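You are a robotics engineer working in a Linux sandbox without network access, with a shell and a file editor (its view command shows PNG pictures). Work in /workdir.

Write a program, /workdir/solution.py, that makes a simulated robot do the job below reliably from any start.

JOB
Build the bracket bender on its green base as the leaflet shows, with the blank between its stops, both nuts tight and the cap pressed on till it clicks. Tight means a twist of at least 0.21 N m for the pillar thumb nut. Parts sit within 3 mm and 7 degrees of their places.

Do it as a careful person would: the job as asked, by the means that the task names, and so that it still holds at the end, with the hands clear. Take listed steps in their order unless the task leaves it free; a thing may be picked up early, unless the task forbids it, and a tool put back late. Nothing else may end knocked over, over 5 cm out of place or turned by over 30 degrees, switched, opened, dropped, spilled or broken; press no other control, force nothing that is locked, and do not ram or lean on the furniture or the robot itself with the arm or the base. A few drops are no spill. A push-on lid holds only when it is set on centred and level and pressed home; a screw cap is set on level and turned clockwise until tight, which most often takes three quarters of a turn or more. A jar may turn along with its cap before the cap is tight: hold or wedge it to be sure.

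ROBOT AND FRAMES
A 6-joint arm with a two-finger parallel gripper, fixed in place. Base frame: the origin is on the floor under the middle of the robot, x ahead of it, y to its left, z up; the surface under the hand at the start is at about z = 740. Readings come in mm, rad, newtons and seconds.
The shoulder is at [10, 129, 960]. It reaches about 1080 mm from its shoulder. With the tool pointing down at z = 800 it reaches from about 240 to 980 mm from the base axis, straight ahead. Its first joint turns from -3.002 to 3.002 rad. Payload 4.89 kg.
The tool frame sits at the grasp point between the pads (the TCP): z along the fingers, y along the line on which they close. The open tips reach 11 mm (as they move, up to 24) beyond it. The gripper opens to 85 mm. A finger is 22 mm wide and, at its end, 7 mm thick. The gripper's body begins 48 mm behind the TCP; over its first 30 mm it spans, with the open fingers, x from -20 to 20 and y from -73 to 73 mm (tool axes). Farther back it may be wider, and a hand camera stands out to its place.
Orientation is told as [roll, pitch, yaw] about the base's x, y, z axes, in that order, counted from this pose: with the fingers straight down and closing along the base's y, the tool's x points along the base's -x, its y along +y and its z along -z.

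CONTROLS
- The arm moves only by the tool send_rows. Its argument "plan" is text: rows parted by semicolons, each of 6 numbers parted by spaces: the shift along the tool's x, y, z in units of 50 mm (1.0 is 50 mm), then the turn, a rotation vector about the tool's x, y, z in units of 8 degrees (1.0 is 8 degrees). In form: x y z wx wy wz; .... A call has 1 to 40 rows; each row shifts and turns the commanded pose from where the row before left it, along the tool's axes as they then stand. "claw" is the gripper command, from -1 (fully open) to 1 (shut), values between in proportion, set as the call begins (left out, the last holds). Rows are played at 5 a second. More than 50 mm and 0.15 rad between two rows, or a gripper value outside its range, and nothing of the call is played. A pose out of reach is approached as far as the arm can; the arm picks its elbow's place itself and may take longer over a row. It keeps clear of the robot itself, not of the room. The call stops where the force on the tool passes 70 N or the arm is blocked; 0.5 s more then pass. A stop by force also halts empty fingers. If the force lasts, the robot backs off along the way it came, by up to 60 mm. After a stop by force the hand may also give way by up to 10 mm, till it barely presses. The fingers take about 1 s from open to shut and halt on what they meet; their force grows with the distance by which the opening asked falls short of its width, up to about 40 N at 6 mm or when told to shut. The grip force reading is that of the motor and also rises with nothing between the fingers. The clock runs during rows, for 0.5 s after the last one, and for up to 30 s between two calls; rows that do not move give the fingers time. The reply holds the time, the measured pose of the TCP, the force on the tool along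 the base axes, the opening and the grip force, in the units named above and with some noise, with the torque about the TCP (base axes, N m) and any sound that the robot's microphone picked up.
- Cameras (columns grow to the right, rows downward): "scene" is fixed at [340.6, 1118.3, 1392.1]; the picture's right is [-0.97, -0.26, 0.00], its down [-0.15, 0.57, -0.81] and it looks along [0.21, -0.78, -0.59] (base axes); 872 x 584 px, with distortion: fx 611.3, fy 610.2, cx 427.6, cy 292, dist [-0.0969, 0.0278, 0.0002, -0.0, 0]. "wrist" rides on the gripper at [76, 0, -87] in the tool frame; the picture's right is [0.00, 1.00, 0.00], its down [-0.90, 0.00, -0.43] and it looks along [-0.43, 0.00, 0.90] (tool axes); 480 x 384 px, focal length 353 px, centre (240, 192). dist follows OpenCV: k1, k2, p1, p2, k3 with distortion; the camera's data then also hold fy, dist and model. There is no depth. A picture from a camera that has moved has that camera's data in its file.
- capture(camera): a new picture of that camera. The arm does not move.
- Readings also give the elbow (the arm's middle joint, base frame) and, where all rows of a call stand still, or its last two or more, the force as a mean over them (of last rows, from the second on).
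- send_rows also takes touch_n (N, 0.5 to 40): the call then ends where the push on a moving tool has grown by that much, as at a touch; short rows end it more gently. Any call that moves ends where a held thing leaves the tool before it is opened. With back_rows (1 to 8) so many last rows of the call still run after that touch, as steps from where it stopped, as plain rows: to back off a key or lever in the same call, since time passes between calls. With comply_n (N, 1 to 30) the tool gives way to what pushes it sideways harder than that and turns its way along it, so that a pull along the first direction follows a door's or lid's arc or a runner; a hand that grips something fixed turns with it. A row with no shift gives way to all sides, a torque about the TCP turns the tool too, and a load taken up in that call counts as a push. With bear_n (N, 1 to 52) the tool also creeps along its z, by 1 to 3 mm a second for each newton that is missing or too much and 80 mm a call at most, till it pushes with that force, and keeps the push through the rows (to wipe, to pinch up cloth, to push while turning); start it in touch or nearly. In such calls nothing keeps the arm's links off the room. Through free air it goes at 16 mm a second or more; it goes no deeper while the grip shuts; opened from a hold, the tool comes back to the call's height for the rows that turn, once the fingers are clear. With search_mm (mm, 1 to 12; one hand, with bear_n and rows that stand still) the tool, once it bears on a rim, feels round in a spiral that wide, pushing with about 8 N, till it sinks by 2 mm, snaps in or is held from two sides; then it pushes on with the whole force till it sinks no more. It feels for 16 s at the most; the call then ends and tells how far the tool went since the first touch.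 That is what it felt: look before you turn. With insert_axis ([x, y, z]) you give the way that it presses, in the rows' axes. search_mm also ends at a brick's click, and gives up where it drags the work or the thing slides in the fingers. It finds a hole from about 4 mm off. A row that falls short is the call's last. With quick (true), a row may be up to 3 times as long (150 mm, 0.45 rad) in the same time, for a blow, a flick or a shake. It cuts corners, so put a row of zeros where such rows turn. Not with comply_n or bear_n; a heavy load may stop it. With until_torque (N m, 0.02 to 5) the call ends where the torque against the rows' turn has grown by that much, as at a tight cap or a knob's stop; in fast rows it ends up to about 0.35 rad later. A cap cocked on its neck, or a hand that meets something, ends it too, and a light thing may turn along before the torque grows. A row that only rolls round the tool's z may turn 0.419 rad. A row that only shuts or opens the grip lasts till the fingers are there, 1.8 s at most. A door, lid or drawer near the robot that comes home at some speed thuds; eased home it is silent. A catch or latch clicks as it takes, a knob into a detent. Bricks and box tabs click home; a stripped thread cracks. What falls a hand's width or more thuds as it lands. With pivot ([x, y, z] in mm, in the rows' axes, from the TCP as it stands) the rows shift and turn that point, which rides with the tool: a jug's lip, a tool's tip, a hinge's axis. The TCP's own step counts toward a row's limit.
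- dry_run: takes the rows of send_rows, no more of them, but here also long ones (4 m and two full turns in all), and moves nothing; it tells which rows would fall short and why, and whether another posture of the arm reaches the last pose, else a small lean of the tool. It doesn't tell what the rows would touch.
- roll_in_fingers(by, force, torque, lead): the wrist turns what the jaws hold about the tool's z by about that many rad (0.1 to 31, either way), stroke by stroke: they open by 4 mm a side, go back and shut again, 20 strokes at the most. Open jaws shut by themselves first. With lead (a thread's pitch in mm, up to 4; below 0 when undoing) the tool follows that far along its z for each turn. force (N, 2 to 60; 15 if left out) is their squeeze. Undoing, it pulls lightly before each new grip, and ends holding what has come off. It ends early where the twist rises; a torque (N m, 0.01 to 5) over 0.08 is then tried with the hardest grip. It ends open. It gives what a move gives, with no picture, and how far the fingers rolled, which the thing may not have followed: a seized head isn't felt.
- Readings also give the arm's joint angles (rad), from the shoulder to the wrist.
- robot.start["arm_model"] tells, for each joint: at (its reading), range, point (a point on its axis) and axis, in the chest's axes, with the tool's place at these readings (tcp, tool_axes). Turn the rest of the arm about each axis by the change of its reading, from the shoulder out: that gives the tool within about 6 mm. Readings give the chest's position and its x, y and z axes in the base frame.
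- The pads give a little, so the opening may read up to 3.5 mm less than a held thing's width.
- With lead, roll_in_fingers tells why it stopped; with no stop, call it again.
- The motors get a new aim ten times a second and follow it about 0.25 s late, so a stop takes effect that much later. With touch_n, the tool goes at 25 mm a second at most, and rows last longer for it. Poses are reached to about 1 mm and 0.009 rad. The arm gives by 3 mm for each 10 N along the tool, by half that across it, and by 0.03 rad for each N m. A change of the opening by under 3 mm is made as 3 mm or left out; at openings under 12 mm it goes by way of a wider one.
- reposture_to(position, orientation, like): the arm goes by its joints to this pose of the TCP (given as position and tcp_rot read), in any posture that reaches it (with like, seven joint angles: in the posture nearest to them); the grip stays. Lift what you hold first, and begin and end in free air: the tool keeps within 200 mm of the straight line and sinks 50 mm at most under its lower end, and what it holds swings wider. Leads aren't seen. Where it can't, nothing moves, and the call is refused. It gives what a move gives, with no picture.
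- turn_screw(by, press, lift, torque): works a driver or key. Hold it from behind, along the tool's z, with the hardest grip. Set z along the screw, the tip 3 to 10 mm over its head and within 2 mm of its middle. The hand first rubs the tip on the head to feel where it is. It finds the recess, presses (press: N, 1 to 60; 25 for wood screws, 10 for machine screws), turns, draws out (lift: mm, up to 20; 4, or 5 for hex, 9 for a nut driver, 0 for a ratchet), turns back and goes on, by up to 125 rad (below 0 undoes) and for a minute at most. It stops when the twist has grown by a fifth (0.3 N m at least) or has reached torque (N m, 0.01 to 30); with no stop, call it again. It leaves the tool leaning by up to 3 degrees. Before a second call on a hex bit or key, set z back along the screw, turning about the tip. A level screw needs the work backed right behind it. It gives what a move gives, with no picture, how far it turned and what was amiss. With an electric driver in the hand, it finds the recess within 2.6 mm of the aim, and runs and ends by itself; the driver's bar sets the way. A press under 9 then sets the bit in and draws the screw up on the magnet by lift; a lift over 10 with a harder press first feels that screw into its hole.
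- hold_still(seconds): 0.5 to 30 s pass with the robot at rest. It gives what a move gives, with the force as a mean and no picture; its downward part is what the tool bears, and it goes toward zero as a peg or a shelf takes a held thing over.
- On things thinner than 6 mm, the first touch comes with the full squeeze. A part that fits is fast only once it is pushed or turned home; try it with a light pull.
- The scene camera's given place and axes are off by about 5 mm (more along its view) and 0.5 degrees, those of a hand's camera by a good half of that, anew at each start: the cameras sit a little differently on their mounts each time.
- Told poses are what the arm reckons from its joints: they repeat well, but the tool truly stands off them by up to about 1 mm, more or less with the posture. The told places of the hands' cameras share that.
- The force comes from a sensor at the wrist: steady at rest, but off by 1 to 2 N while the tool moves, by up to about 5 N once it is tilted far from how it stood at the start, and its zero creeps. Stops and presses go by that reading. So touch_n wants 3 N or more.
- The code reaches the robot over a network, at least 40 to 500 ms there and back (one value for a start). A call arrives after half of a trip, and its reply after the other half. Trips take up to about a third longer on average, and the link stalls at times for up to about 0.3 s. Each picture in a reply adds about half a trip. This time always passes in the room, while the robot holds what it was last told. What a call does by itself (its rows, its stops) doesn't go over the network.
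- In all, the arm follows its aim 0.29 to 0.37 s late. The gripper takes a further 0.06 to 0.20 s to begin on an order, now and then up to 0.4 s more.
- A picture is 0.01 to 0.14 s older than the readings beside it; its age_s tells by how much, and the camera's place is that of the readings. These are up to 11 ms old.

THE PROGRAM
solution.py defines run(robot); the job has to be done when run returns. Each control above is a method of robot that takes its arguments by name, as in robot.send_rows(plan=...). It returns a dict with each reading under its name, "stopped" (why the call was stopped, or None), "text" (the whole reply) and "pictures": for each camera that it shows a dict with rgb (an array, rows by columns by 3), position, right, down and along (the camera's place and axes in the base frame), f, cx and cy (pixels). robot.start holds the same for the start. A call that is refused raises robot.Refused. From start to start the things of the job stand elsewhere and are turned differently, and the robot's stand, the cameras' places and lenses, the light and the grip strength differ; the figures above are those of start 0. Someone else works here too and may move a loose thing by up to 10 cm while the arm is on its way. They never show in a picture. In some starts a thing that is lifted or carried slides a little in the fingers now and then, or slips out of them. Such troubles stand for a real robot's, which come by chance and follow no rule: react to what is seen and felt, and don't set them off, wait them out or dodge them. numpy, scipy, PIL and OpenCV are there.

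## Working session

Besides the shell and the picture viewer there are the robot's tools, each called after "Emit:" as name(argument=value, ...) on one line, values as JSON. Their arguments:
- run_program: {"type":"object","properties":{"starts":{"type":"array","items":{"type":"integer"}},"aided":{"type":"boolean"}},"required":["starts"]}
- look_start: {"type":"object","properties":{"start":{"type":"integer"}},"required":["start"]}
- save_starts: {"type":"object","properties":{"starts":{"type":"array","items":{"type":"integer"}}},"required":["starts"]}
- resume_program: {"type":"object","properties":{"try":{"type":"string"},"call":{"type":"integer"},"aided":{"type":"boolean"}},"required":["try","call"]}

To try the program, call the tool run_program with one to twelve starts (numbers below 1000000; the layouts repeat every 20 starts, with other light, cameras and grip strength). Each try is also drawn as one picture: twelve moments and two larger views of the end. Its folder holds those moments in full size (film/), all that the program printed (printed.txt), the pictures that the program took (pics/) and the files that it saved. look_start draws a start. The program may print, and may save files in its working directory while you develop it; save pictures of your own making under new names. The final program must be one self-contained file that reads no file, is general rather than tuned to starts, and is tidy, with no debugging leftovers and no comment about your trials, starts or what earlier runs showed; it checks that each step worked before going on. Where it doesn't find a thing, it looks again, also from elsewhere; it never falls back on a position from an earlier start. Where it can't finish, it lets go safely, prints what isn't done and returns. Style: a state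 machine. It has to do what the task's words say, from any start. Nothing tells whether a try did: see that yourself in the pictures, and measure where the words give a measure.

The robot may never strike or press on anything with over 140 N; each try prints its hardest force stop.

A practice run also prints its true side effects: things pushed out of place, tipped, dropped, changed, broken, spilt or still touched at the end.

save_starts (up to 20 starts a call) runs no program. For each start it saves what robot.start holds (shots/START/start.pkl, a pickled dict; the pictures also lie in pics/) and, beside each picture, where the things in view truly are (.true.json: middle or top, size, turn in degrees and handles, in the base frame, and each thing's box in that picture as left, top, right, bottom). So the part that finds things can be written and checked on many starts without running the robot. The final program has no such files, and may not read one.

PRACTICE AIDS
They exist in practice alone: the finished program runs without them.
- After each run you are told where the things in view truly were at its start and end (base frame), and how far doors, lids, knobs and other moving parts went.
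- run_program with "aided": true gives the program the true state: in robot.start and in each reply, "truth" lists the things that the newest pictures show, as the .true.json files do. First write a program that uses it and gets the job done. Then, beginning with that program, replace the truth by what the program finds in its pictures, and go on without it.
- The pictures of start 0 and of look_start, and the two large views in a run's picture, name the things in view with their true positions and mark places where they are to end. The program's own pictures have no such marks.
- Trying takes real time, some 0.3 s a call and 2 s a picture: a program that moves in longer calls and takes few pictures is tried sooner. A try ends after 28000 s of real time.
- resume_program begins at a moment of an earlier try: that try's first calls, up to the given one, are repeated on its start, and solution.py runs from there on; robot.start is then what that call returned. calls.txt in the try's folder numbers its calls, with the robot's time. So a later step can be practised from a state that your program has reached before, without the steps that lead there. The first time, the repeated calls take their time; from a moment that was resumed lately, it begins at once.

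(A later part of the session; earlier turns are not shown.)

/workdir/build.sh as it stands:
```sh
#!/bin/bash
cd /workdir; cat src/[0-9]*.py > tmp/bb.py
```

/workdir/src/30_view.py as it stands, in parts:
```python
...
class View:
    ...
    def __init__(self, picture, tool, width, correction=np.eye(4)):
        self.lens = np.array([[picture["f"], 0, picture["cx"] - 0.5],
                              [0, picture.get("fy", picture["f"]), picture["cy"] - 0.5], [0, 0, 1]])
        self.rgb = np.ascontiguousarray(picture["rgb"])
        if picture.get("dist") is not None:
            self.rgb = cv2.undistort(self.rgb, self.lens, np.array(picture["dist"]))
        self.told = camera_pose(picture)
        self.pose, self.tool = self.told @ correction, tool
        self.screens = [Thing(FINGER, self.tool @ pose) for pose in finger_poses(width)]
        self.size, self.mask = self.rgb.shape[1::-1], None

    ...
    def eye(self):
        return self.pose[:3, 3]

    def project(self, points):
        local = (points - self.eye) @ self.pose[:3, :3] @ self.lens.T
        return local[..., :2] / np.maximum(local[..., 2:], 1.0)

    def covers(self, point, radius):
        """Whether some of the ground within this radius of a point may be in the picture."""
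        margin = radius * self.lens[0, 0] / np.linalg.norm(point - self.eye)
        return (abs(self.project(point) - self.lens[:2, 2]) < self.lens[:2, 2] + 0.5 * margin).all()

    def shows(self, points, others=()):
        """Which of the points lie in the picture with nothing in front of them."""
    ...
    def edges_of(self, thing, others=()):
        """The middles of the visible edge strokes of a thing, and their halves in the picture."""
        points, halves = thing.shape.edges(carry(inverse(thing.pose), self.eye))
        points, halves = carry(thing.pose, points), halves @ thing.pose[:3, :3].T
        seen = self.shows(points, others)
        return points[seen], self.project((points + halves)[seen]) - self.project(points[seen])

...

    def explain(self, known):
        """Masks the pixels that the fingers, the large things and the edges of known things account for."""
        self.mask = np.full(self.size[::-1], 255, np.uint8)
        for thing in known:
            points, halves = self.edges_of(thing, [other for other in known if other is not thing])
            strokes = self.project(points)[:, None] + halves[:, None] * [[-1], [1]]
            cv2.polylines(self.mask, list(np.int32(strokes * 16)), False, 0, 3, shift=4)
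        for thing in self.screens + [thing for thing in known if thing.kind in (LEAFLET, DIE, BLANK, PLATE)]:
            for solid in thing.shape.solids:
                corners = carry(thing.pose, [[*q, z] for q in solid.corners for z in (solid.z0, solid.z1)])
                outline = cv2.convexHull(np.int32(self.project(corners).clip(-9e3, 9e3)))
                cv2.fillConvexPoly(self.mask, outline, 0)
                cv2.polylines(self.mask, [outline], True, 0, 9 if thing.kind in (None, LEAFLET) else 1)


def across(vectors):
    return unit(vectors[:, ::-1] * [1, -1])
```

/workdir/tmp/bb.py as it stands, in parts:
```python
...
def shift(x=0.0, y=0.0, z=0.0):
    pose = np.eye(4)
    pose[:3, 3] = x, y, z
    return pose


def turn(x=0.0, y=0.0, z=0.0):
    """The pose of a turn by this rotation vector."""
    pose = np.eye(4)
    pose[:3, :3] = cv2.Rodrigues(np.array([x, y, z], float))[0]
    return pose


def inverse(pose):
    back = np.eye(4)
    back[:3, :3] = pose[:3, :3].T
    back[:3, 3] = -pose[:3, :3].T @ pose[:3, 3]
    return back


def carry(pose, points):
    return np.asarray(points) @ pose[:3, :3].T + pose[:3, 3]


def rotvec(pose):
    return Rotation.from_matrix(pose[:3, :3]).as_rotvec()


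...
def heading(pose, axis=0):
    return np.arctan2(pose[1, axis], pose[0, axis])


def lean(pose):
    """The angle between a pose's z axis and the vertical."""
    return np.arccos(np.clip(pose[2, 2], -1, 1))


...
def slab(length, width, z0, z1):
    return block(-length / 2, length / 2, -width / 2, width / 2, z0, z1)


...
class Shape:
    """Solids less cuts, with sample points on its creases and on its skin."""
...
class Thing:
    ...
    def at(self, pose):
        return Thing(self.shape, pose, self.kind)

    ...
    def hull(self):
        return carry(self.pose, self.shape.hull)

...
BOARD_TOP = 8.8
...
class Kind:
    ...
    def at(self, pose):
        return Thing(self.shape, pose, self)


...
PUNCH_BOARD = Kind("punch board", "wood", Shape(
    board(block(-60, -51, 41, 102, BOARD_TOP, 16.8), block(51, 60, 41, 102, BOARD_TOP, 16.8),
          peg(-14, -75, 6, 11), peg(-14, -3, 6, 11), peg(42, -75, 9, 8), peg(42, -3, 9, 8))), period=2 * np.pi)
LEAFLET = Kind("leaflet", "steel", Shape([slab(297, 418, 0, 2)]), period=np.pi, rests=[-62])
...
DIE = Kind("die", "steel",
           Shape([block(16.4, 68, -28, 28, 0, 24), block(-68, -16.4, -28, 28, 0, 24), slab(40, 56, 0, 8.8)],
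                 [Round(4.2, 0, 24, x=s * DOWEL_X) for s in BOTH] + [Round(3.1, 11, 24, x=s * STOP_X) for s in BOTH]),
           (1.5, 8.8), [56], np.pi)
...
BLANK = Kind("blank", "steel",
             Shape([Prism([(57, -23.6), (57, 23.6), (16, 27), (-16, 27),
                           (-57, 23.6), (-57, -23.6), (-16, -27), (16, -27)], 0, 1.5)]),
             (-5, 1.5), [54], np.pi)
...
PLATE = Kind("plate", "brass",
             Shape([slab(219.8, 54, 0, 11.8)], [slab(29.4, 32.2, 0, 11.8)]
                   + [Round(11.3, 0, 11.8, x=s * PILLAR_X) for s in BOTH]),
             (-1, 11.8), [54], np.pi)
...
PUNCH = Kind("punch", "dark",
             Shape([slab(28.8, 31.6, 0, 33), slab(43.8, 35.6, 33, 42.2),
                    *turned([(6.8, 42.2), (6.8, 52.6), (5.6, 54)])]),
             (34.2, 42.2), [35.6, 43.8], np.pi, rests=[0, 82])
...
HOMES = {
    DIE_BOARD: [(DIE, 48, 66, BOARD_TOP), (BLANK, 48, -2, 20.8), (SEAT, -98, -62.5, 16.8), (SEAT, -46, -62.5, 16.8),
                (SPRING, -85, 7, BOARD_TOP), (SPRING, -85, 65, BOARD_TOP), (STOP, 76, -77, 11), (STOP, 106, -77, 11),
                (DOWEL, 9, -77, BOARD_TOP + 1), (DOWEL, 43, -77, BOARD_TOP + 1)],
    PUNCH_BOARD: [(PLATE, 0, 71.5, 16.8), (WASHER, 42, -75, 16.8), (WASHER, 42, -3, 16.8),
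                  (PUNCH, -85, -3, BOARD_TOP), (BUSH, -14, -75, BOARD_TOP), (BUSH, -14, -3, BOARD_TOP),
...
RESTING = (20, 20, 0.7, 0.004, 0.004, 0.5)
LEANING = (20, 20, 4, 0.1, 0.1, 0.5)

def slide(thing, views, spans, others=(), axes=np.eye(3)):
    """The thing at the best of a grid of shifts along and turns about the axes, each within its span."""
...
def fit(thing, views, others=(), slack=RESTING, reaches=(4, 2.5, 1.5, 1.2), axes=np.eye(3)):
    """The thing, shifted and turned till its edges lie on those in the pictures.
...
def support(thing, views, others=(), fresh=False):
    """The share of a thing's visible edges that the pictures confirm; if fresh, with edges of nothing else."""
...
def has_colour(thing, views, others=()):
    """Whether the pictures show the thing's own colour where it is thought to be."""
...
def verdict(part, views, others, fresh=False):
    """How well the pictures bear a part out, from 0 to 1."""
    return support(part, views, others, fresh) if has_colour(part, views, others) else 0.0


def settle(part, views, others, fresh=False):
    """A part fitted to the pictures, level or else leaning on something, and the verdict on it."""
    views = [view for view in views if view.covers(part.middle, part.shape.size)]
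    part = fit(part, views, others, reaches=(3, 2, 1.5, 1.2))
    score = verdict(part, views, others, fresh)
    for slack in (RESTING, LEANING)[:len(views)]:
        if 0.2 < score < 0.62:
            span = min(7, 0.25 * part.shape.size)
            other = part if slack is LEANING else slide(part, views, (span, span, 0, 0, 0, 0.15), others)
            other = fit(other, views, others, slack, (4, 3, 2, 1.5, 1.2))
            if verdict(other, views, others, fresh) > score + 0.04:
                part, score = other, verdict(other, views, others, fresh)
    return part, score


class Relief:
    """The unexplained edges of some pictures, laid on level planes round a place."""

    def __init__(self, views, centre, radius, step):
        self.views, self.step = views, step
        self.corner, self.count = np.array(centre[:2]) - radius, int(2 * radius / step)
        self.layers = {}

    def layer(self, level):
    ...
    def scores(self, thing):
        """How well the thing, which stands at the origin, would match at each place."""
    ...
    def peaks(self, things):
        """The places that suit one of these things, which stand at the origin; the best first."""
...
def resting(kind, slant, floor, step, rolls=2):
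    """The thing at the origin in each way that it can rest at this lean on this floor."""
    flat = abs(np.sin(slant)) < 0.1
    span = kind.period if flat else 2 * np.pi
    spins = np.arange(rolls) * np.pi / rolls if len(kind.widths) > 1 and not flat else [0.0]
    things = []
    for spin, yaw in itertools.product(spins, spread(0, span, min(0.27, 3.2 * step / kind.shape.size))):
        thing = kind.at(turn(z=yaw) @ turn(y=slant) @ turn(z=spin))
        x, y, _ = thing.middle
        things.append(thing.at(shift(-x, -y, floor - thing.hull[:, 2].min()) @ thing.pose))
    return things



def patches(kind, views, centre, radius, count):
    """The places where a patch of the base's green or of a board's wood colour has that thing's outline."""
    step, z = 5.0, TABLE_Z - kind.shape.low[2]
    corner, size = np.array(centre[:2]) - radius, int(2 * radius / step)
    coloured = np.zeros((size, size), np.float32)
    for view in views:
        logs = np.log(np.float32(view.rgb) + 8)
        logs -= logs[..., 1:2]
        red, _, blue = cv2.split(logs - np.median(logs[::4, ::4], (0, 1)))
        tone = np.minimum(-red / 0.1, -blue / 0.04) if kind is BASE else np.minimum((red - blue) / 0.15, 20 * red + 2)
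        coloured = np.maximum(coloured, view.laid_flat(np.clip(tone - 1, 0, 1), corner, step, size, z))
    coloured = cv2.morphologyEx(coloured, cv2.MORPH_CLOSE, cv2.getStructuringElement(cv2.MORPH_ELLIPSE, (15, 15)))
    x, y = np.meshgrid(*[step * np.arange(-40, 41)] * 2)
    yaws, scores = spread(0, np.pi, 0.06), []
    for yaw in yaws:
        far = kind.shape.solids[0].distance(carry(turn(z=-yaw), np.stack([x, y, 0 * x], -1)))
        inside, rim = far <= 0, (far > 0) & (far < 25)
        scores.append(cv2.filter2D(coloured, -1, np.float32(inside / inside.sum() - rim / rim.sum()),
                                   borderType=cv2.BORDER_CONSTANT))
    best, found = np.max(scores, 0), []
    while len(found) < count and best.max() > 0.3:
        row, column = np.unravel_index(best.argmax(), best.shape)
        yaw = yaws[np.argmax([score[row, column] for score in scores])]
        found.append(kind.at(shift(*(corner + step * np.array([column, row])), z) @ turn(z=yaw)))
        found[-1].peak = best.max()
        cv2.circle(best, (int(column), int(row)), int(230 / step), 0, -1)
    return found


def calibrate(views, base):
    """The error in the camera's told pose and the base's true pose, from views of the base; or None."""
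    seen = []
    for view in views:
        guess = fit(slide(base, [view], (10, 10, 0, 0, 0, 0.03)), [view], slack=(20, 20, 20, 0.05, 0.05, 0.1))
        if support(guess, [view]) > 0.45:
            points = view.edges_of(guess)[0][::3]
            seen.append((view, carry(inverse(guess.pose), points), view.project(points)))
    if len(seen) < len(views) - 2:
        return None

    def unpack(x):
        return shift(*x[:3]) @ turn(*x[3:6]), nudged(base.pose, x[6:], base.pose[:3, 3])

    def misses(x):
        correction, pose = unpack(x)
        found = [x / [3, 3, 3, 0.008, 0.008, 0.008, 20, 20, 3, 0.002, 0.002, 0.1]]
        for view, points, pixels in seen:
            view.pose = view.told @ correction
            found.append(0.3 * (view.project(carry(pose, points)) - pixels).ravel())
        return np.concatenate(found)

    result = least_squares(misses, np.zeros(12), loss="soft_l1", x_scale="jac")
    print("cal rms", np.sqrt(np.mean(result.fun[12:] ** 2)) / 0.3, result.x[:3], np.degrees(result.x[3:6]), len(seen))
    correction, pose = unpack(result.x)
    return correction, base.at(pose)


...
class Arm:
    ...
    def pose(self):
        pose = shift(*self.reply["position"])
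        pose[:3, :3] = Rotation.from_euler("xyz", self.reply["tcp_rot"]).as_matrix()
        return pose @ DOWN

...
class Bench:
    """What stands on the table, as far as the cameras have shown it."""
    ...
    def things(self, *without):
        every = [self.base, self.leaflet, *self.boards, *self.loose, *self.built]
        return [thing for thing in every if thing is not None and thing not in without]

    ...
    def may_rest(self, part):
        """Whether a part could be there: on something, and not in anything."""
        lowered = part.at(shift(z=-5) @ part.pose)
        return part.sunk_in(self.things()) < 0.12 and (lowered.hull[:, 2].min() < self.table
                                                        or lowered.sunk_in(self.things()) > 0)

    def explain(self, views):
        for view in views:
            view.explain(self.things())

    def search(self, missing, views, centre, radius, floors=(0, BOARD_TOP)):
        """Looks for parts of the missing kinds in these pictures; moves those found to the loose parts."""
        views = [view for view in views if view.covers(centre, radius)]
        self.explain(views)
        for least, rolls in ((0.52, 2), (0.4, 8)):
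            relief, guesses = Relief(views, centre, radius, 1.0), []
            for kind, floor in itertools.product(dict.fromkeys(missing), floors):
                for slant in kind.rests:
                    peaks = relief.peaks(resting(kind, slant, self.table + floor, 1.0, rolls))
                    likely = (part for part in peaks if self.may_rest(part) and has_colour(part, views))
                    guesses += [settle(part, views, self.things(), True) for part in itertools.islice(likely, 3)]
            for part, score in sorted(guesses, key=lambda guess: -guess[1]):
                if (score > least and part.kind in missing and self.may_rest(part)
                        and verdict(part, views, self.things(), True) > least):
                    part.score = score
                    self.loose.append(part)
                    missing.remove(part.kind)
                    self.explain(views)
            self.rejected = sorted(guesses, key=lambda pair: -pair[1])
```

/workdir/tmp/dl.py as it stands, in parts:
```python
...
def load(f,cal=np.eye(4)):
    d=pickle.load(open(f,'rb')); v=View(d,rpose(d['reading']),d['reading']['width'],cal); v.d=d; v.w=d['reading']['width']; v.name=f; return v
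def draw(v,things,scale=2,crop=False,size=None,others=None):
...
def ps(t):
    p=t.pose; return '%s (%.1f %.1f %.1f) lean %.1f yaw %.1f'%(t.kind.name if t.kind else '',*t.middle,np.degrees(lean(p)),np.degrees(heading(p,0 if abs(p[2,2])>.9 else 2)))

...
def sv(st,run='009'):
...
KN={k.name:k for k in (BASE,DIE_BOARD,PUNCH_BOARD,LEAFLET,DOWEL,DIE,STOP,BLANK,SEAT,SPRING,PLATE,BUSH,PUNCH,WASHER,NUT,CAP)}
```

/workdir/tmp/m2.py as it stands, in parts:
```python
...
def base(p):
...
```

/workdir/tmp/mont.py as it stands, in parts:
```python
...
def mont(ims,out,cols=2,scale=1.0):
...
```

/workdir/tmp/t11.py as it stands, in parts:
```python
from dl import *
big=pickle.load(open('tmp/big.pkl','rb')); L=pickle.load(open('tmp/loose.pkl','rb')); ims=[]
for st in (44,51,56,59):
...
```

View /workdir/start0/pics/000_scene.png

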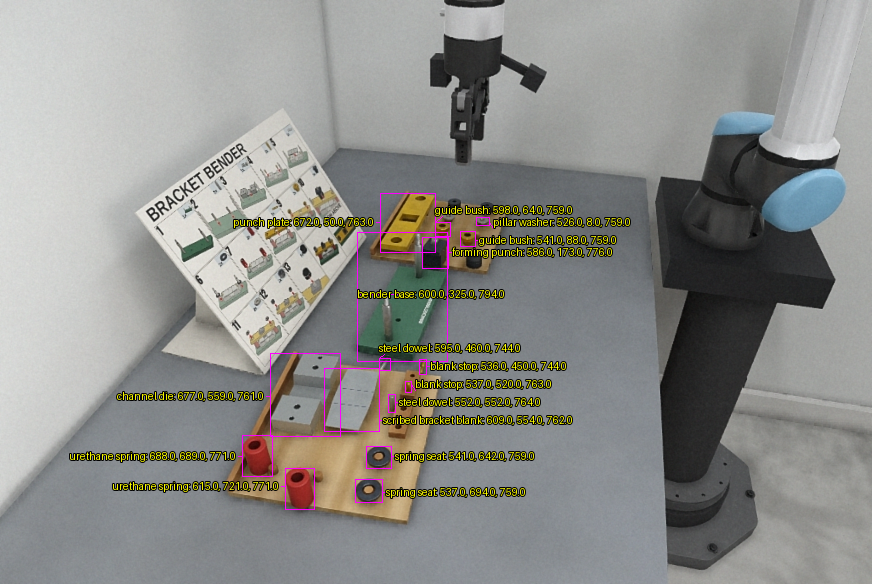

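```bash
cd /workdir; cat tmp/t9.py; echo ------; cat tmp/t8.py; echo -----; cat tmp/t12.py; echo ----; cat tmp/mont.py; head -c 2500 tmp/survey.txt
```

```text
from dl import *
for st in STS:
    V,base,d=sv(st); print(st,end=' ')
    for v in V['cal']+V['base']:
        g=fit(base,[v],slack=(5,5,.01,.0001,.0001,.05)); print('(%.1f %.1f %.2f° s%.2f)'%(*(g.pose-base.pose)[:2,3],np.degrees(wrap(heading(g.pose)-heading(base.pose))),support(g,[v])[0]),end=' ')
    print()
big=pickle.load(open('tmp/big.pkl','rb')); ims=[]
for st,k,t in ((40,1,CAP.at(shift(514.4,161.8,749))),(46,0,None),(59,0,None)):
    V,base,d=sv(st); known=[KN[n].at(p) for n,p in big[st]]
    if t is None: t=CAP.at(known[k].pose@shift(-85,-75,8.8)) if known[k].kind is PUNCH_BOARD else CAP.at(known[1-k].pose@shift(-85,-75,8.8)); k=k if known[k].kind is PUNCH_BOARD else 1-k
    t=fit(t,V['parts%d'%k]); print(ps(t),support(t,V['parts%d'%k]))
    for v in V['parts%d'%k]+V['cal'][:1]:
        if len(v.edges_of(t)[0])>30: ims.append(draw(v,[t],6,crop=6,size=250))
mont(ims[:10],'tmp/a.png',5)
------
from dl import *
big=pickle.load(open('tmp/big.pkl','rb'))
f3=lambda c:'(%.1f %.2f %.2f)'%(c[1],c[0]-c[1],c[2]-c[1]) if c is not None else 'None'
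for st in map(int,sys.argv[1:]):
    V,base,d=sv(st); tz=base.pose[2,3]-18; known=[base]+[KN[n].at(p) for n,p in big[st]]
    for k in (0,1):
        B=known[1+k]; vs=V['parts%d'%k]; missing=[]; t0=time.time(); line=[]
        for kind,*h in HOMES[B.kind]:
            g=kind.at(B.pose@shift(*h)); g=fit(g,vs,known,reaches=(3,2,1.5,1.2)); s=support(g,vs,known)[0]
            line.append('%s %.2f%s'%(kind.name[:6],s,f3(tint(g,vs,known))))
            if s>.5: known.append(g)
            else: missing.append(kind)
        print(st,'; '.join(line),'%.1f'%(time.time()-t0))
        R=Relief(vs,known,B.middle,235,1.0)
        for kind in dict.fromkeys(missing):
            t0=time.time(); c=[]
            for sl in kind.rests:
                for p in R.peaks([t for fl in (tz,tz+8.8) for t in resting(kind,sl,fl,1.0)],4):
                    g=fit(p,vs,known,slack=RESTING,reaches=(3,2,1.5,1.2)); s,n=support(g,vs,known,R.masks); c.append((s,n,p.peak,g))
            c.sort(key=lambda x:-x[0])
            print('   ',kind.name,'x%d'%missing.count(kind),'%.1fs'%(time.time()-t0))
            for s,n,pk,g in c[:missing.count(kind)+2]: print('        %.2f n%d pk%.2f'%(s,n,pk),ps(g),f3(tint(g,vs,known)))
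-----
from dl import *
big=pickle.load(open('tmp/big.pkl','rb')); ims=[]; rng=np.random.default_rng(0)
for st,t0,c in ((46,PUNCH.at(turn(z=np.pi/2)@turn(y=np.radians(82))),(585,122,765)),(44,CAP.at(np.eye(4)),(547.7,315.7,757))):
    V,base,d=sv(st); kn=[base]+[KN[n].at(p) for n,p in big[st]]; c=np.array(c); vs=[v for v in V['parts0']+V['parts1']+V['cal'] if v.covers(c,0)]; res=[]; T=time.time()
    for i in range(60):
        t=t0.at(turn(z=rng.normal()*.5-np.pi/2*(st==46))@turn(*rng.normal(size=2)*.15)@t0.pose@turn(z=rng.uniform(0,3.14))); t=t.at(shift(*c-t.middle)@t.pose)
        t=fit(t,vs[:5],kn,(9,9,9,.3,.3,.3),(9,7,5,4,3,2,1.5,1.2)); res.append((support(t,vs,kn),t))
    res.sort(key=lambda x:-x[0]); t=res[0][1]; print(len(vs),np.round([r[0] for r in res[:8]],2),ps(t),t.pose[:3,:3],t.hull[:,2].min(),time.time()-T)
    ims+=[draw(v,[t],4,crop=25,size=250) for v in vs if len(v.edges_of(t)[0])>40][:5]
mont(ims[:10],'tmp/a.png',5)
----
import sys,cv2,numpy as np
def mont(ims,out,cols=2,scale=1.0):
    ims=[cv2.imread(i) if isinstance(i,str) else i for i in ims]
    ims=[cv2.resize(i,None,fx=scale,fy=scale,interpolation=cv2.INTER_CUBIC if scale>1 else cv2.INTER_AREA) for i in ims]
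    h=max(i.shape[0] for i in ims); w=max(i.shape[1] for i in ims)
    rows=-(-len(ims)//cols); M=np.zeros((rows*h,cols*w,3),np.uint8)
    for k,i in enumerate(ims): M[(k//cols)*h:(k//cols)*h+i.shape[0],(k%cols)*w:(k%cols)*w+i.shape[1]]=i
    cv2.imwrite(out,M)
if __name__=='__main__':
    mont(sys.argv[4:],sys.argv[1],int(sys.argv[2]),float(sys.argv[3]))
== 0 [497.6, 312.1, 1054.3] [0.0, 0.0, 0.0] chest [0.1, -0.1, 960.1] scene [ 340.6 1118.3 1392.1] (584, 872, 3) 611.3 wrist (384, 480, 3) 352.6 None [-75.8   0.4  86.8] [ 4.319e-01 -3.000e-04 -9.020e-01]
    bender base [600.0, 325.0, 794.0] [230.0, 92.0, 108.0] -90.0 0 [740.0, 848.0]
    channel die [677.0, 559.0, 761.0] [136.0, 56.0, 24.0] -85.0 0 [749.0, 773.0]
    scribed bracket blank [609.0, 554.0, 762.0] [114.0, 54.0, 2.0] -85.0 0 [761.0, 762.0]
    punch plate [672.0, 50.0, 763.0] [220.0, 54.0, 12.0] -90.0 0 [757.0, 769.0]
    forming punch [586.0, 173.0, 776.0] [44.0, 36.0, 54.0] 83.0 0 [749.0, 803.0]
    steel dowel [552.0, 552.0, 764.0] [8.0, 8.0, 30.0] -123.0 0 [749.0, 779.0]
    blank stop [537.0, 520.0, 763.0] [8.0, 8.0, 27.0] -85.0 0 [750.0, 777.0]
    spring seat [537.0, 694.0, 759.0] [32.0, 32.0, 5.0] -85.0 0 [757.0, 762.0]
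    urethane spring [615.0, 721.0, 771.0] [29.0, 29.0, 45.0] 69.0 0 [749.0, 794.0]
    guide bush [541.0, 88.0, 759.0] [30.0, 30.0, 20.0] -72.0 0 [749.0, 768.0]
    pillar washer [526.0, 8.0, 759.0] [28.0, 28.0, 4.0] -90.0 0 [757.0, 761.0]
    steel dowel [595.0, 460.0, 744.0] [8.0, 8.0, 30.0] 173.0 90 [739.0, 749.0]
    blank stop [536.0, 450.0, 744.0] [8.0, 8.0, 27.0] 93.0 90 [740.0, 748.0]
    spring seat [541.0, 642.0, 759.0] [32.0, 32.0, 5.0] -85.0 0 [757.0, 762.0]
    urethane spring [688.0, 689.0, 771.0] [29.0, 29.0, 45.0] 42.0 0 [749.0, 794.0]
    guide bush [598.0, 64.0, 759.0] [30.0, 30.0, 20.0] -90.0 0 [749.0, 768.0]
== 1 [437.4, -238.3, 1078.4] [0.0, 0.0, 0.002] chest [-0.1, -0.1, 959.9] scene [ 228.7 -435.4 2130.7] (584, 872, 3) 717.2 wrist (384, 480, 3) 352.6 None [-75.7   0.8  86.7] [ 0.4314  0.0021 -0.9022]
    bender base [650.0, -175.0, 794.0] [230.0, 92.0, 108.0] -90.0 0 [740.0, 848.0]
    channel die [742.0, 51.0, 761.0] [136.0, 56.0, 24.0] -91.0 0 [749.0, 773.0]
    scribed bracket blank [674.0, 53.0, 762.0] [114.0, 54.0, 2.0] -91.0 0 [761.0, 762.0]
    punch plate [722.0, -441.0, 763.0] [220.0, 54.0, 12.0] -91.0 0 [757.0, 769.0]
    forming punch [650.0, -354.0, 776.0] [44.0, 36.0, 54.0] -91.0 0 [749.0, 803.0]
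    steel dowel [714.0, 221.0, 764.0] [8.0, 8.0, 30.0] 148.0 0 [749.0, 779.0]
    blank stop [599.0, 26.0, 763.0] [8.0, 8.0, 27.0] -91.0 0 [750.0, 777.0]
    spring seat [618.0, 200.0, 759.0] [32.0, 32.0, 5.0] -91.0 0 [757.0, 762.0]
    urethane spring [687.0, 185.0, 771.0] [29.0, 29.0, 45.0] -91.0 0 [749.0, 794.0]
    guide bush [517.0, -567.0, 752.0] [30.0, 30.0, 20.0] -45.0 66 [729.0, 776.
```

```bash
cd /workdir; ./build.sh; cat > tmp/t13.py <<'E'
from dl import *
big=pickle.load(open('tmp/big.pkl','rb')); ims=[]
st=46; V,base,d=sv(st); c=np.array((585,122,765.))
for v in V['parts0']+V['parts1']+V['cal']:
    p=v.project(c)
    if 50<p[0]<430 and 50<p[1]<330 and v.shows(c[None])[0]:
        r=int(45*353/np.linalg.norm(c-v.eye)); x,y=int(p[0]),int(p[1])
        im=v.rgb[max(y-r,0):y+r,max(x-r,0):x+r,::-1]; im=(255*(im/255.)**.6).astype(np.uint8)
        ims.append(cv2.resize(im,(300,300),interpolation=cv2.INTER_CUBIC))
mont(ims[:6],'tmp/a.png',3); print(len(ims))
E
python3 tmp/t13.py; grep -A17 '^== 6 ' tmp/survey.txt | grep -i -E 'punch|base'
```

```text
6
    bender base [595.0, 241.0, 794.0] [230.0, 92.0, 108.0] 48.0 0 [740.0, 848.0]
    punch plate [672.0, -50.0, 763.0] [220.0, 54.0, 12.0] -90.0 0 [757.0, 769.0]
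    forming punch [585.0, 122.0, 765.0] [44.0, 36.0, 54.0] -179.0 83 [736.0, 795.0]
```

View /workdir/tmp/a.png

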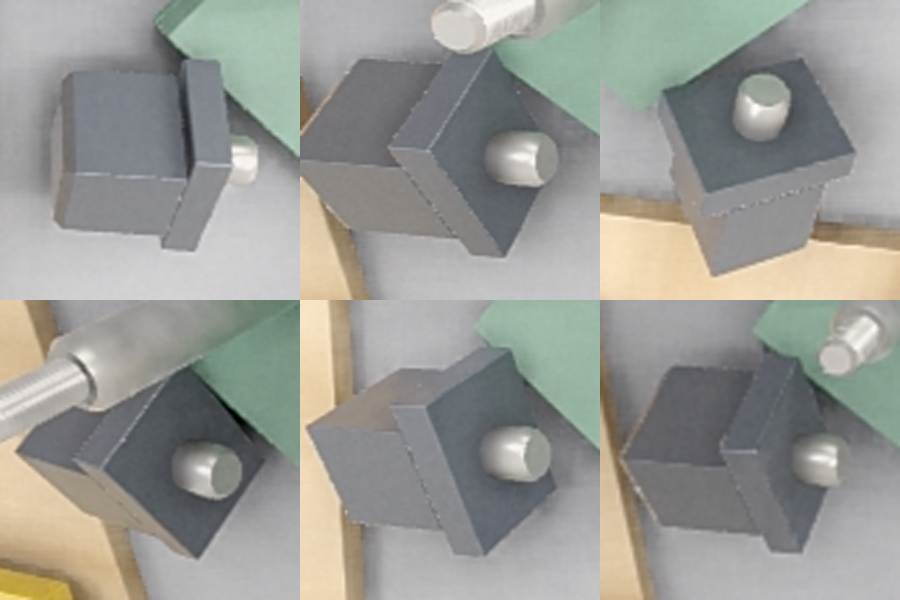

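```bash
cd /workdir; cat > tmp/t14.py <<'E'
from dl import *
big=pickle.load(open('tmp/big.pkl','rb')); ims=[]
st=46; V,base,d=sv(st); c=np.array((585,122,765.)); kn=[base]+[KN[n].at(p) for n,p in big[st]]
vs=[v for v in V['parts0']+V['parts1']+V['cal'] if 50<v.project(c)[0]<430 and 50<v.project(c)[1]<330 and v.shows(c[None])[0]]
res=[]
for yaw in np.radians((-45,-30,-15,0,15,30,45)):
  for roll in np.radians(np.arange(0,180,15)):
    t=PUNCH.at(turn(z=yaw)@turn(y=np.radians(83))@turn(z=roll)); t=t.at(shift(*c-t.middle)@t.pose)
    t=fit(t,vs[:6],kn,(9,9,9,.3,.3,.3),(9,7,5,4,3,2,1.5,1.2)); res.append((support(t,vs,kn),t,np.degrees(yaw),np.degrees(roll)))
res.sort(key=lambda x:-x[0])
for r in res[:6]: print('%.2f'%r[0],ps(r[1]),r[2:],r[1].pose[2,:3],r[1].hull[:,2].min())
t=res[0][1]
mont([draw(v,[t],4,crop=15,size=300) for v in vs][:6],'tmp/a.png',3)
E
python3 tmp/t14.py
```

```text
0.35 punch (585.3 122.8 765.0) lean 83.1 yaw 16.8 (np.float64(14.999999999999998), np.float64(59.99999999999999)) [-0.51  0.85  0.12] 739.5532921035849
0.34 punch (585.6 123.4 765.3) lean 81.9 yaw 17.1 (np.float64(14.999999999999998), np.float64(135.0)) [0.67 0.73 0.14] 738.6262882350077
0.34 punch (585.6 122.6 765.4) lean 83.7 yaw 18.1 (np.float64(14.999999999999998), np.float64(165.0)) [0.97 0.23 0.11] 740.8871220629381
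0.34 punch (585.7 122.6 765.8) lean 82.8 yaw 19.7 (np.float64(14.999999999999998), np.float64(0.0)) [-0.99 -0.08  0.13] 743.5889062312209
0.34 punch (585.3 122.5 765.1) lean 83.9 yaw 16.4 (np.float64(14.999999999999998), np.float64(75.0)) [-0.27  0.96  0.11] 742.8726144996599
0.33 punch (585.6 122.6 764.8) lean 81.6 yaw 17.5 (np.float64(14.999999999999998), np.float64(29.999999999999996)) [-0.88  0.46  0.15] 738.4568452009158
```

View /workdir/tmp/a.png

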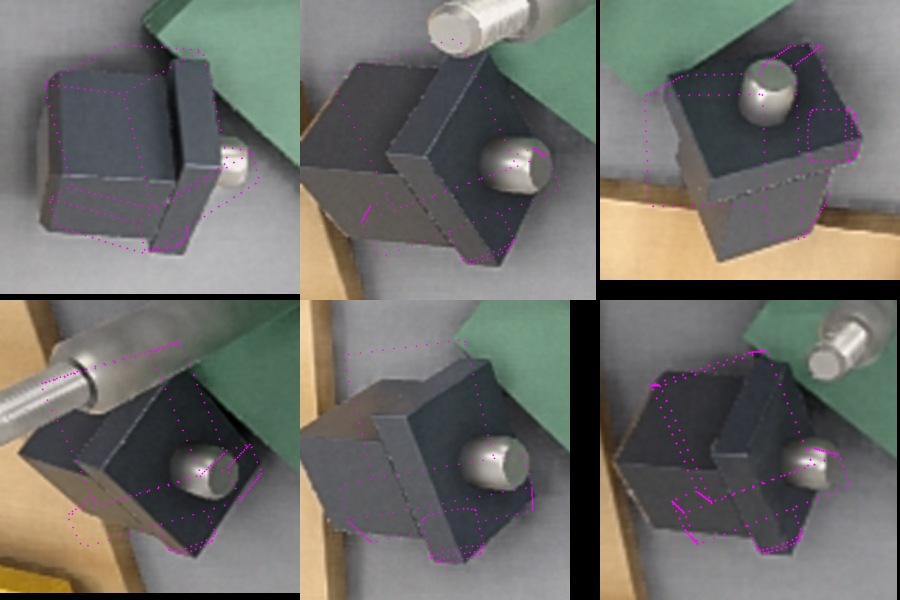

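```bash
cd /workdir; cat > tmp/t14.py <<'E'
from dl import *
big=pickle.load(open('tmp/big.pkl','rb')); ims=[]
st=46; V,base,d=sv(st); c=np.array((585,122,765.)); kn=[base]+[KN[n].at(p) for n,p in big[st]]
vs=[v for v in V['parts0']+V['parts1']+V['cal'] if 50<v.project(c)[0]<430 and 50<v.project(c)[1]<330 and v.shows(c[None])[0]]
print([ (v.eye.round(),v.pose[:3,0].round(2)) for v in vs[:6]])
res=[]
for yaw in np.radians(np.arange(0,360,30)):
 for ln in (50,80):
  for roll in np.radians(np.arange(0,180,45)):
    t=PUNCH.at(turn(z=yaw)@turn(y=np.radians(ln))@turn(z=roll)); t=t.at(shift(*c-t.middle)@t.pose)
    t=fit(t,vs[:6],kn,(9,9,9,.3,.3,.3),(9,7,5,4,3,2,1.5,1.2)); res.append((support(t,vs,kn),t,np.degrees(yaw),np.degrees(roll)))
res.sort(key=lambda x:-x[0])
for r in res[:6]: print('%.2f'%r[0],ps(r[1]),r[2:],r[1].pose[2,:3],r[1].hull[:,2].min())
t=res[0][1]
mont([draw(v,[t],4,crop=15,size=300) for v in vs][:6],'tmp/a.png',3)
E
python3 tmp/t14.py
```

```text
[(array([ 456.,   40., 1019.]), array([0.03, 1.  , 0.01])), (array([505., 241., 982.]), array([0., 1., 0.])), (array([576., 329., 982.]), array([ 0.99,  0.16, -0.  ])), (array([471., 317., 952.]), array([ 0.03,  0.94, -0.35])), (array([580., 275., 996.]), array([-0.01,  0.99, -0.14])), (array([ 471.,  241., 1076.]), array([ 0.,  1., -0.]))]
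0.65 punch (585.1 121.8 765.9) lean 83.2 yaw 88.9 (np.float64(90.0), np.float64(135.0)) [0.49 0.87 0.12] 740.6651257573129
0.50 punch (584.8 122.2 765.9) lean 82.4 yaw 88.6 (np.float64(90.0), np.float64(45.0)) [-0.75  0.65  0.13] 738.8516493938728
0.47 punch (584.6 122.1 765.5) lean 81.8 yaw 88.1 (np.float64(90.0), np.float64(90.0)) [0.15 0.98 0.14] 744.2566798616315
0.46 punch (584.7 122.2 765.6) lean 81.9 yaw 88.3 (np.float64(90.0), np.float64(0.0)) [-0.99  0.08  0.14] 743.4693621182319
0.33 punch (584.6 121.6 764.8) lean 77.2 yaw 118.1 (np.float64(119.99999999999999), np.float64(90.0)) [0.03 0.97 0.22] 743.0590313346453
0.33 punch (584.7 120.2 765.1) lean 48.1 yaw -60.1 (np.float64(300.0), np.float64(0.0)) [-0.74 -0.03  0.67] 735.9801661146554
```

```bash
cd /workdir; cat > tmp/t15.py <<'E'
from dl import *
big=pickle.load(open('tmp/big.pkl','rb')); ims=[]
st=46; V,base,d=sv(st); c=np.array((585,122,765.)); b=Bench(None); b.base=base; b.table=base.pose[2,3]-18; *b.boards,b.leaflet=[KN[n].at(p) for n,p in big[st]]; kn=b.things()
allv=V['parts0']+V['parts1']+V['cal'][:3]
t=PUNCH.at(turn(z=np.pi/2)@turn(y=np.radians(83))@turn(z=np.radians(120))); t=t.at(shift(*c-t.middle)@t.pose)
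t=fit(t,V['cal'],kn,(9,9,9,.3,.3,.3),(9,7,5,4,3,2,1.5,1.2)); print(ps(t),support(t,allv,kn),[round(support(t,[v],kn),2) for v in allv],[len(v.edges_of(t,kn)[0]) for v in allv],b.may_rest(t),has_colour(t,allv))
B=[x for x in b.boards if x.kind is PUNCH_BOARD][0]
vs=[v for v in allv if v.covers(B.middle,240)]; b.explain(vs); print(len(vs),support(t,vs,kn,True))
R=Relief(vs,B.middle,240,1.0)
for rolls in (2,8):
  for p in list(R.peaks(resting(PUNCH,np.radians(82),b.table,1.0,rolls)))[:5]:
    g,s=settle(p,vs,kn,True); print(rolls,ps(p),p.pose[2,:2],b.may_rest(p),has_colour(p,vs),'->',ps(g),round(s,2))
x,y,_=t.middle; S=R.scores(t.at(shift(-x,-y,0)@t.pose)); print(S.max(),np.unravel_index(S.argmax(),S.shape)[::-1]+R.corner)
E
python3 tmp/t15.py
```

```text
punch (584.9 121.5 765.8) lean 83.8 yaw 88.5 0.6216211913557066 [0.0, 0.0, 0.0, 0.0, 0.0, 0.0, np.float64(0.55), np.float64(0.62), np.float64(0.57), np.float64(0.09), np.float64(0.69)] [0, 0, 0, 0, 0, 0, 205, 208, 199, 24, 219] True True
5 0.6087058880691902
2 punch (680.2 -52.2 761.2) lean 82.0 yaw -2.7 [-0.99  0.  ] False False -> punch (679.9 -52.0 761.6) lean 82.0 yaw -3.5 0.0
2 punch (670.2 43.8 761.2) lean 82.0 yaw 180.0 [-0.99  0.  ] False False -> punch (670.1 43.4 761.6) lean 82.1 yaw -179.7 0.0
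2 punch (570.2 -161.2 761.2) lean 82.0 yaw -88.7 [-0.99  0.  ] False False -> punch (570.4 -161.3 761.1) lean 82.0 yaw -87.8 0.0
2 punch (666.2 -146.2 761.2) lean 82.0 yaw -88.7 [-0.99  0.  ] False False -> punch (666.1 -146.5 760.5) lean 82.2 yaw -90.1 0.0
2 punch (671.2 -52.2 761.2) lean 82.0 yaw -2.7 [-0.99  0.  ] False False -> punch (671.0 -51.5 761.7) lean 81.8 yaw -1.4 0.0
8 punch (676.2 -63.2 766.2) lean 82.0 yaw -13.4 [0.91 0.38] True False -> punch (676.1 -63.3 766.0) lean 81.9 yaw -13.6 0.0
8 punch (680.2 -52.2 761.2) lean 82.0 yaw -2.7 [-0.99  0.  ] False False -> punch (679.9 -52.0 761.6) lean 82.0 yaw -3.5 0.0
8 punch (666.2 45.8 767.2) lean 82.0 yaw 88.7 [-0.7  0.7] True False -> punch (666.0 45.3 767.5) lean 82.1 yaw 88.4 0.0
8 punch (624.2 -160.2 767.2) lean 82.0 yaw -88.7 [-0.7  0.7] True False -> punch (624.2 -160.0 767.3) lean 82.0 yaw -88.6 0.0
8 punch (628.2 -161.2 764.0) lean 82.0 yaw -88.7 [0.38 0.91] True False -> punch (627.9 -161.0 763.9) lean 81.9 yaw -89.3 0.0
0.24005532 [585.15 121.78]
```

```bash
cd /workdir; python3 - <<'E'
import re
def sub(f,a,b,n=1):
    s=open(f).read(); assert a in s,(f,a); open(f,'w').write(s.replace(a,b,n))
sub('src/20_kit.py','Shape([slab(28.8, 31.6, 0, 33), slab(43.8','Shape([slab(24, 27, 0, 2.5), slab(28.8, 31.6, 2.5, 33), slab(43.8')
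sub('src/40_find.py','LEANING = (20, 20, 4, 0.1, 0.1, 0.5)','LEANING = (9, 9, 9, 0.3, 0.3, 0.3)')
s=open('src/40_find.py').read()
a=s.index('    for slack in (RESTING, LEANING)'); b=s.index('class Relief')
s=s[:a]+'''    span = min(7, 0.25 * part.shape.size)
    for slack in (RESTING, LEANING)[:len(views)]:
        if 0.15 < score < 0.6:
            if slack is RESTING:
                other = fit(slide(part, views, (span, span, 0, 0, 0, 0.15), others), views, others)
            else:
                other = fit(part, views, others, slack, np.geomspace(1.4 * span, 1.2, 8))
            if verdict(other, views, others, fresh) > score + (0.04 if slack is RESTING else 0.08):
                part, score = other, verdict(other, views, others, fresh)
    return part, score


'''+s[b:]
s=s.replace("        found[-1].peak = best.max()\n","").replace('''    print("cal rms", np.sqrt(np.mean(result.fun[12:] ** 2)) / 0.3, result.x[:3], np.degrees(result.x[3:6]), len(seen))
''','''    log("cal rms", np.sqrt(np.mean(result.fun[12:] ** 2)) / 0.3, result.x[:3], np.degrees(result.x[3:6]), len(seen))  # dev
''').replace("    return things\n\n\n\n","    return things\n\n\n")
open('src/40_find.py','w').write(s)
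s=open('src/60_bench.py').read()
a=s.index('    def search(self')
s=s[:a]+'''    def accept(self, guesses, missing, views, least):
        """Takes the best of some (part, verdict) pairs for the missing kinds as loose parts."""
        for part, score in sorted(guesses, key=lambda guess: -guess[1]):
            if (score > least and part.kind in missing and self.may_rest(part)
                    and verdict(part, views, self.things(), True) > least):
                log("  found", ps(part), score)  # dev
                self.loose.append(part)
                missing.remove(part.kind)
                for view in views:
                    view.explain([part], self.things())

    def search(self, missing, guesses, views, centre, radius):
        """Looks for parts of the missing kinds in these pictures: first at the guessed places, then all round."""
        views = [view for view in views if view.covers(centre, radius)]
        for view in views:
            view.explain(self.things(), self.things())
        self.accept([settle(part, views, self.things(), True) for part in guesses if part.kind in missing],
                    missing, views, 0.42)
        for least, step, rolls in ((0.52, 1.0, 2), (0.44, 1.7, 6)):
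            relief, guesses = Relief(views, centre, radius, step), []
            for kind, floor in itertools.product(dict.fromkeys(missing), (0, BOARD_TOP)):
                for slant in kind.rests:
                    peaks = relief.peaks(resting(kind, slant, self.table + floor, step, rolls))
                    likely = (part for part in peaks if self.may_rest(part) and has_colour(part, views))
                    guesses += [settle(part, views, self.things(), True) for part in itertools.islice(likely, 3)]
            self.accept(guesses, missing, views, least)
            log("  rejected", [(round(s, 2), ps(g)) for g, s in sorted(guesses, key=lambda p: -p[1]) if g.kind in missing][:3]) if missing else 0  # dev
'''
s=s.replace('''    def explain(self, views):
        for view in views:
            view.explain(self.things())

''','')
open('src/60_bench.py','w').write(s)
s=open('src/30_view.py').read()
a=s.index('    def explain(self'); b=s.index('def across')
s=s[:a]+'''    def blot(self, thing, rim):
        """Masks the pixels that a thing made of prisms covers."""
        for solid in thing.shape.solids:
            corners = carry(thing.pose, [[*q, z] for q in solid.corners for z in (solid.z0, solid.z1)])
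            outline = cv2.convexHull(np.int32(self.project(corners).clip(-9e3, 9e3)))
            cv2.fillConvexPoly(self.mask, outline, 0)
            cv2.polylines(self.mask, [outline], True, 0, rim)

    def explain(self, things, known):
        """Masks the pixels that the fingers, the edges of these things and the faces of large ones account for."""
        for finger in self.screens:
            self.blot(finger, 9)
        for thing in things:
            points, halves = self.edges_of(thing, [other for other in known if other is not thing])
            strokes = self.project(points)[:, None] + halves[:, None] * [[-1], [1]]
            cv2.polylines(self.mask, list(np.int32(strokes * 16)), False, 0, 3, shift=4)
            if thing.kind in (LEAFLET, DIE, BLANK, PLATE):
                self.blot(thing, 9 if thing.kind is LEAFLET else 1)


'''+s[b:]
s=s.replace("self.size, self.mask = self.rgb.shape[1::-1], None","self.size, self.mask = self.rgb.shape[1::-1], np.full(self.rgb.shape[:2], 255, np.uint8)")
open('src/30_view.py','w').write(s)
E
cat > src/05_dev.py <<'E'
import os, time, pickle, traceback  # dev
np.set_printoptions(precision=2, suppress=True, linewidth=200)  # dev
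LOG = {"file": None, "n": 0, "calls": 0}  # dev
def log(*a):  # dev
    line = " ".join("%.2f" % x if isinstance(x, (float, np.floating)) else str(x) for x in a)  # dev
    (LOG["file"].write(line + "\n"), LOG["file"].flush()) if LOG["file"] else print(line)  # dev
def ps(t):  # dev
    p = t.pose  # dev
    return '%s (%.1f %.1f %.1f) L%.1f Y%.1f' % (t.kind.name if t.kind else '', *t.middle, np.degrees(lean(p)), np.degrees(heading(p, 0 if abs(p[2, 2]) > .9 else 2)))  # dev
def dp(a, b):  # dev
    d = inverse(a) @ b  # dev
    return '(%.2f %.2f %.2f | %.1f %.1f %.1f)' % (*d[:3, 3], *np.degrees(rotvec(d)))  # dev
def keep(name, view, things, **more):  # dev
    if LOG["file"]:  # dev
        LOG["n"] += 1  # dev
        d = dict(jpg=cv2.imencode(".png", view.rgb)[1], lens=view.lens, pose=view.pose, tool=view.tool, screens=[s.pose for s in view.screens], things=[(t.kind.name, t.pose) for t in things], **more)  # dev
        pickle.dump(d, open("v%03d_%s.pkl" % (LOG["n"], name), "wb"))  # dev
        log("  [v%03d %s]" % (LOG["n"], name))  # dev
E
cat > tmp/t10.py <<'E'
from dl import *
import bb
big=pickle.load(open('tmp/big.pkl','rb')); out={}
for st in map(int,sys.argv[1:]):
    V,base,d=sv(st); b=Bench(None); b.base=base; b.table=base.pose[2,3]-18; *b.boards,b.leaflet=[KN[n].at(p) for n,p in big[st]]
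    t0=time.time(); L=[]; bb.log=lambda *a:L.append(a)
    for k,B in enumerate(b.boards):
        m=[h[0] for h in HOMES[B.kind]]; homes=[kind.at(B.pose@shift(*h)) for kind,*h in HOMES[B.kind]]; L.clear()
        b.search(m,homes,V['parts%d'%k]+V['cal'][:3],B.middle,240)
        f=[a for a in L if a[0]=='  found']; at=lambda s:min(np.linalg.norm(h.middle-np.array(s[s.index('(')+1:s.index(')')].split(),float)) for h in homes)<3
        print(st,'home min %.2f;'%min(a[2] for a in f if at(a[1])),'; '.join('%.2f %s'%(a[2],a[1]) for a in f if not at(a[1])))
        if m: print('  MISSING',[k.name for k in m],L[-1])
    print('  %.1fs'%(time.time()-t0)); out[st]=[(t.kind.name,t.pose) for t in b.loose]
pickle.dump(out,open('tmp/loose.pkl','wb'))
E
./build.sh; python3 tmp/t10.py 40 41 44 46 51 54 56 59
```

```text
40 home min 0.51; 0.72 spring (616.5 720.0 771.4) L0.5 Y3.3; 0.65 stop (536.6 449.7 744.2) L90.0 Y-85.5; 0.62 dowel (552.6 551.2 764.1) L0.0 Y0.2; 0.62 spring (688.9 688.6 771.5) L0.1 Y-0.2; 0.50 dowel (596.5 459.1 743.9) L90.0 Y-90.9
  MISSING ['blank'] ('  rejected', [(np.float64(0.86), 'blank (609.5 552.7 762.4) L1.5 Y94.7'), (np.float64(0.34), 'blank (556.3 542.8 752.6) L17.7 Y102.3'), (np.float64(0.29), 'blank (658.7 447.7 740.5) L0.1 Y2.0')])
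40 home min 0.64; 0.69 bush (541.5 87.2 758.8) L0.0 Y-0.1; 0.64 cap (513.9 160.2 760.2) L0.0 Y-0.2; 0.58 punch (586.9 172.8 775.7) L0.1 Y83.3
  15.0s
41 home min 0.56; 0.61 bush (515.7 -568.7 752.8) L66.1 Y-154.5; 0.53 cap (561.6 -370.7 759.9) L0.0 Y-0.1
41 home min 0.50; 0.67 spring (770.7 197.1 771.4) L0.1 Y0.6; 0.57 dowel (713.5 219.5 763.6) L0.0 Y-0.2; 0.56 dowel (618.2 79.3 763.8) L0.1 Y0.3
  MISSING ['blank'] ('  rejected', [(np.float64(0.64), 'blank (673.6 50.9 761.6) L0.4 Y88.8'), (np.float64(0.38), 'blank (674.8 30.1 749.8) L0.2 Y90.5'), (np.float64(0.23), 'blank (608.9 29.5 750.3) L0.1 Y89.8')])
  9.0s
44 home min 0.60; 0.80 spring (250.1 828.8 754.8) L89.9 Y133.2; 0.77 spring (197.0 779.1 754.9) L89.9 Y142.1; 0.75 dowel (296.6 691.3 764.3) L0.0 Y-0.0; 0.74 dowel (314.2 738.7 764.4) L0.1 Y-0.8
44 home min 0.69; 0.76 bush (629.7 251.2 759.0) L0.0 Y0.3; 0.70 cap (548.7 314.7 757.7) L24.2 Y2.9
  7.4s
46 home min 0.56; 0.79 spring (685.9 656.6 754.8) L89.9 Y81.6; 0.78 dowel (500.3 600.9 764.2) L0.0 Y-0.0; 0.68 dowel (584.2 571.6 764.6) L0.1 Y-0.3
  MISSING ['blank'] ('  rejected', [(np.float64(0.81), 'blank (605.4 454.6 762.1) L0.7 Y87.2'), (np.float64(0.42), 'blank (605.6 432.9 751.1) L0.2 Y90.3'), (np.float64(0.29), 'blank (569.4 348.0 740.9) L0.0 Y178.2')])
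46 home min 0.69; 0.79 nut (536.9 -162.4 757.0) L0.0 Y-8.6; 0.73 cap (538.8 18.7 760.4) L0.0 Y0.0; 0.55 punch (585.1 121.6 765.8) L82.0 Y88.5
  15.7s
51 home min 0.42; 0.75 spring (504.7 714.5 771.2) L0.2 Y0.3; 0.55 stop (545.3 472.4 744.4) L90.0 Y-95.6; 0.52 dowel (591.4 664.5 764.6) L0.1 Y0.5; 0.52 spring (694.8 714.3 770.6) L0.1 Y-0.2; 0.52 dowel (657.9 645.6 764.5) L0.0 Y-0.0
  MISSING ['blank'] ('  rejected', [(np.float64(0.5), 'blank (605.1 561.8 763.4) L1.5 Y86.6'), (np.float64(0.29), 'blank (607.8 453.8 741.1) L0.1 Y177.0'), (np.float64(0.24), 'blank (543.8 584.8 750.5) L0.0 Y84.9')])
51 home min 0.50; 0.52 punch (546.5 195.7 767.6) L0.2 Y79.3
  12.8s
54 home min 0.56; 0.82 spring (683.9 753.4 755.5) L90.0 Y99.3; 0.72 dowel (647.3 638.2 764.5) L0.1 Y0.6; 0.60 dowel (563.0 455.6 744.4) L90.0 Y89.0; 0.53 blank (648.0 532.2 758.6) L10.5 Y93.7
54 home min 0.63; 0.89 nut (555.2 -41.9 758.0) L0.0 Y0.0; 0.70 cap (572.0 159.0 760.4) L0.0 Y-0.0
  8.0s
56 home min 0.46; 0.75 spring (688.9 818.6 751.6) L89.8 Y90.1; 0.58 dowel (561.4 519.2 754.7) L0.1 Y-0.1; 0.52 spring (657.9 706.3 771.3) L0.1 Y0.7; 0.48 dowel (552.1 535.9 752.2) L90.0 Y-3.4
  MISSING ['stop', 'stop'] ('  rejected', [])
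56 home min 0.44; 0.76 cap (503.1 262.3 753.9) L90.0 Y68.5; 0.69 bush (467.5 4.7 752.4) L66.1 Y-171.8
  12.6s
59 home min 0.59; 0.66 punch (635.0 151.7 775.7) L0.2 Y164.9
59 home min 0.59; 0.82 spring (633.7 720.5 773.4) L0.3 Y0.5; 0.81 spring (704.5 769.2 755.8) L89.9 Y93.0; 0.71 dowel (503.5 721.3 755.1) L0.0 Y0.3; 0.63 dowel (673.5 656.4 764.4) L0.0 Y0.0
  MISSING ['stop'] ('  rejected', [])
  8.3s
```

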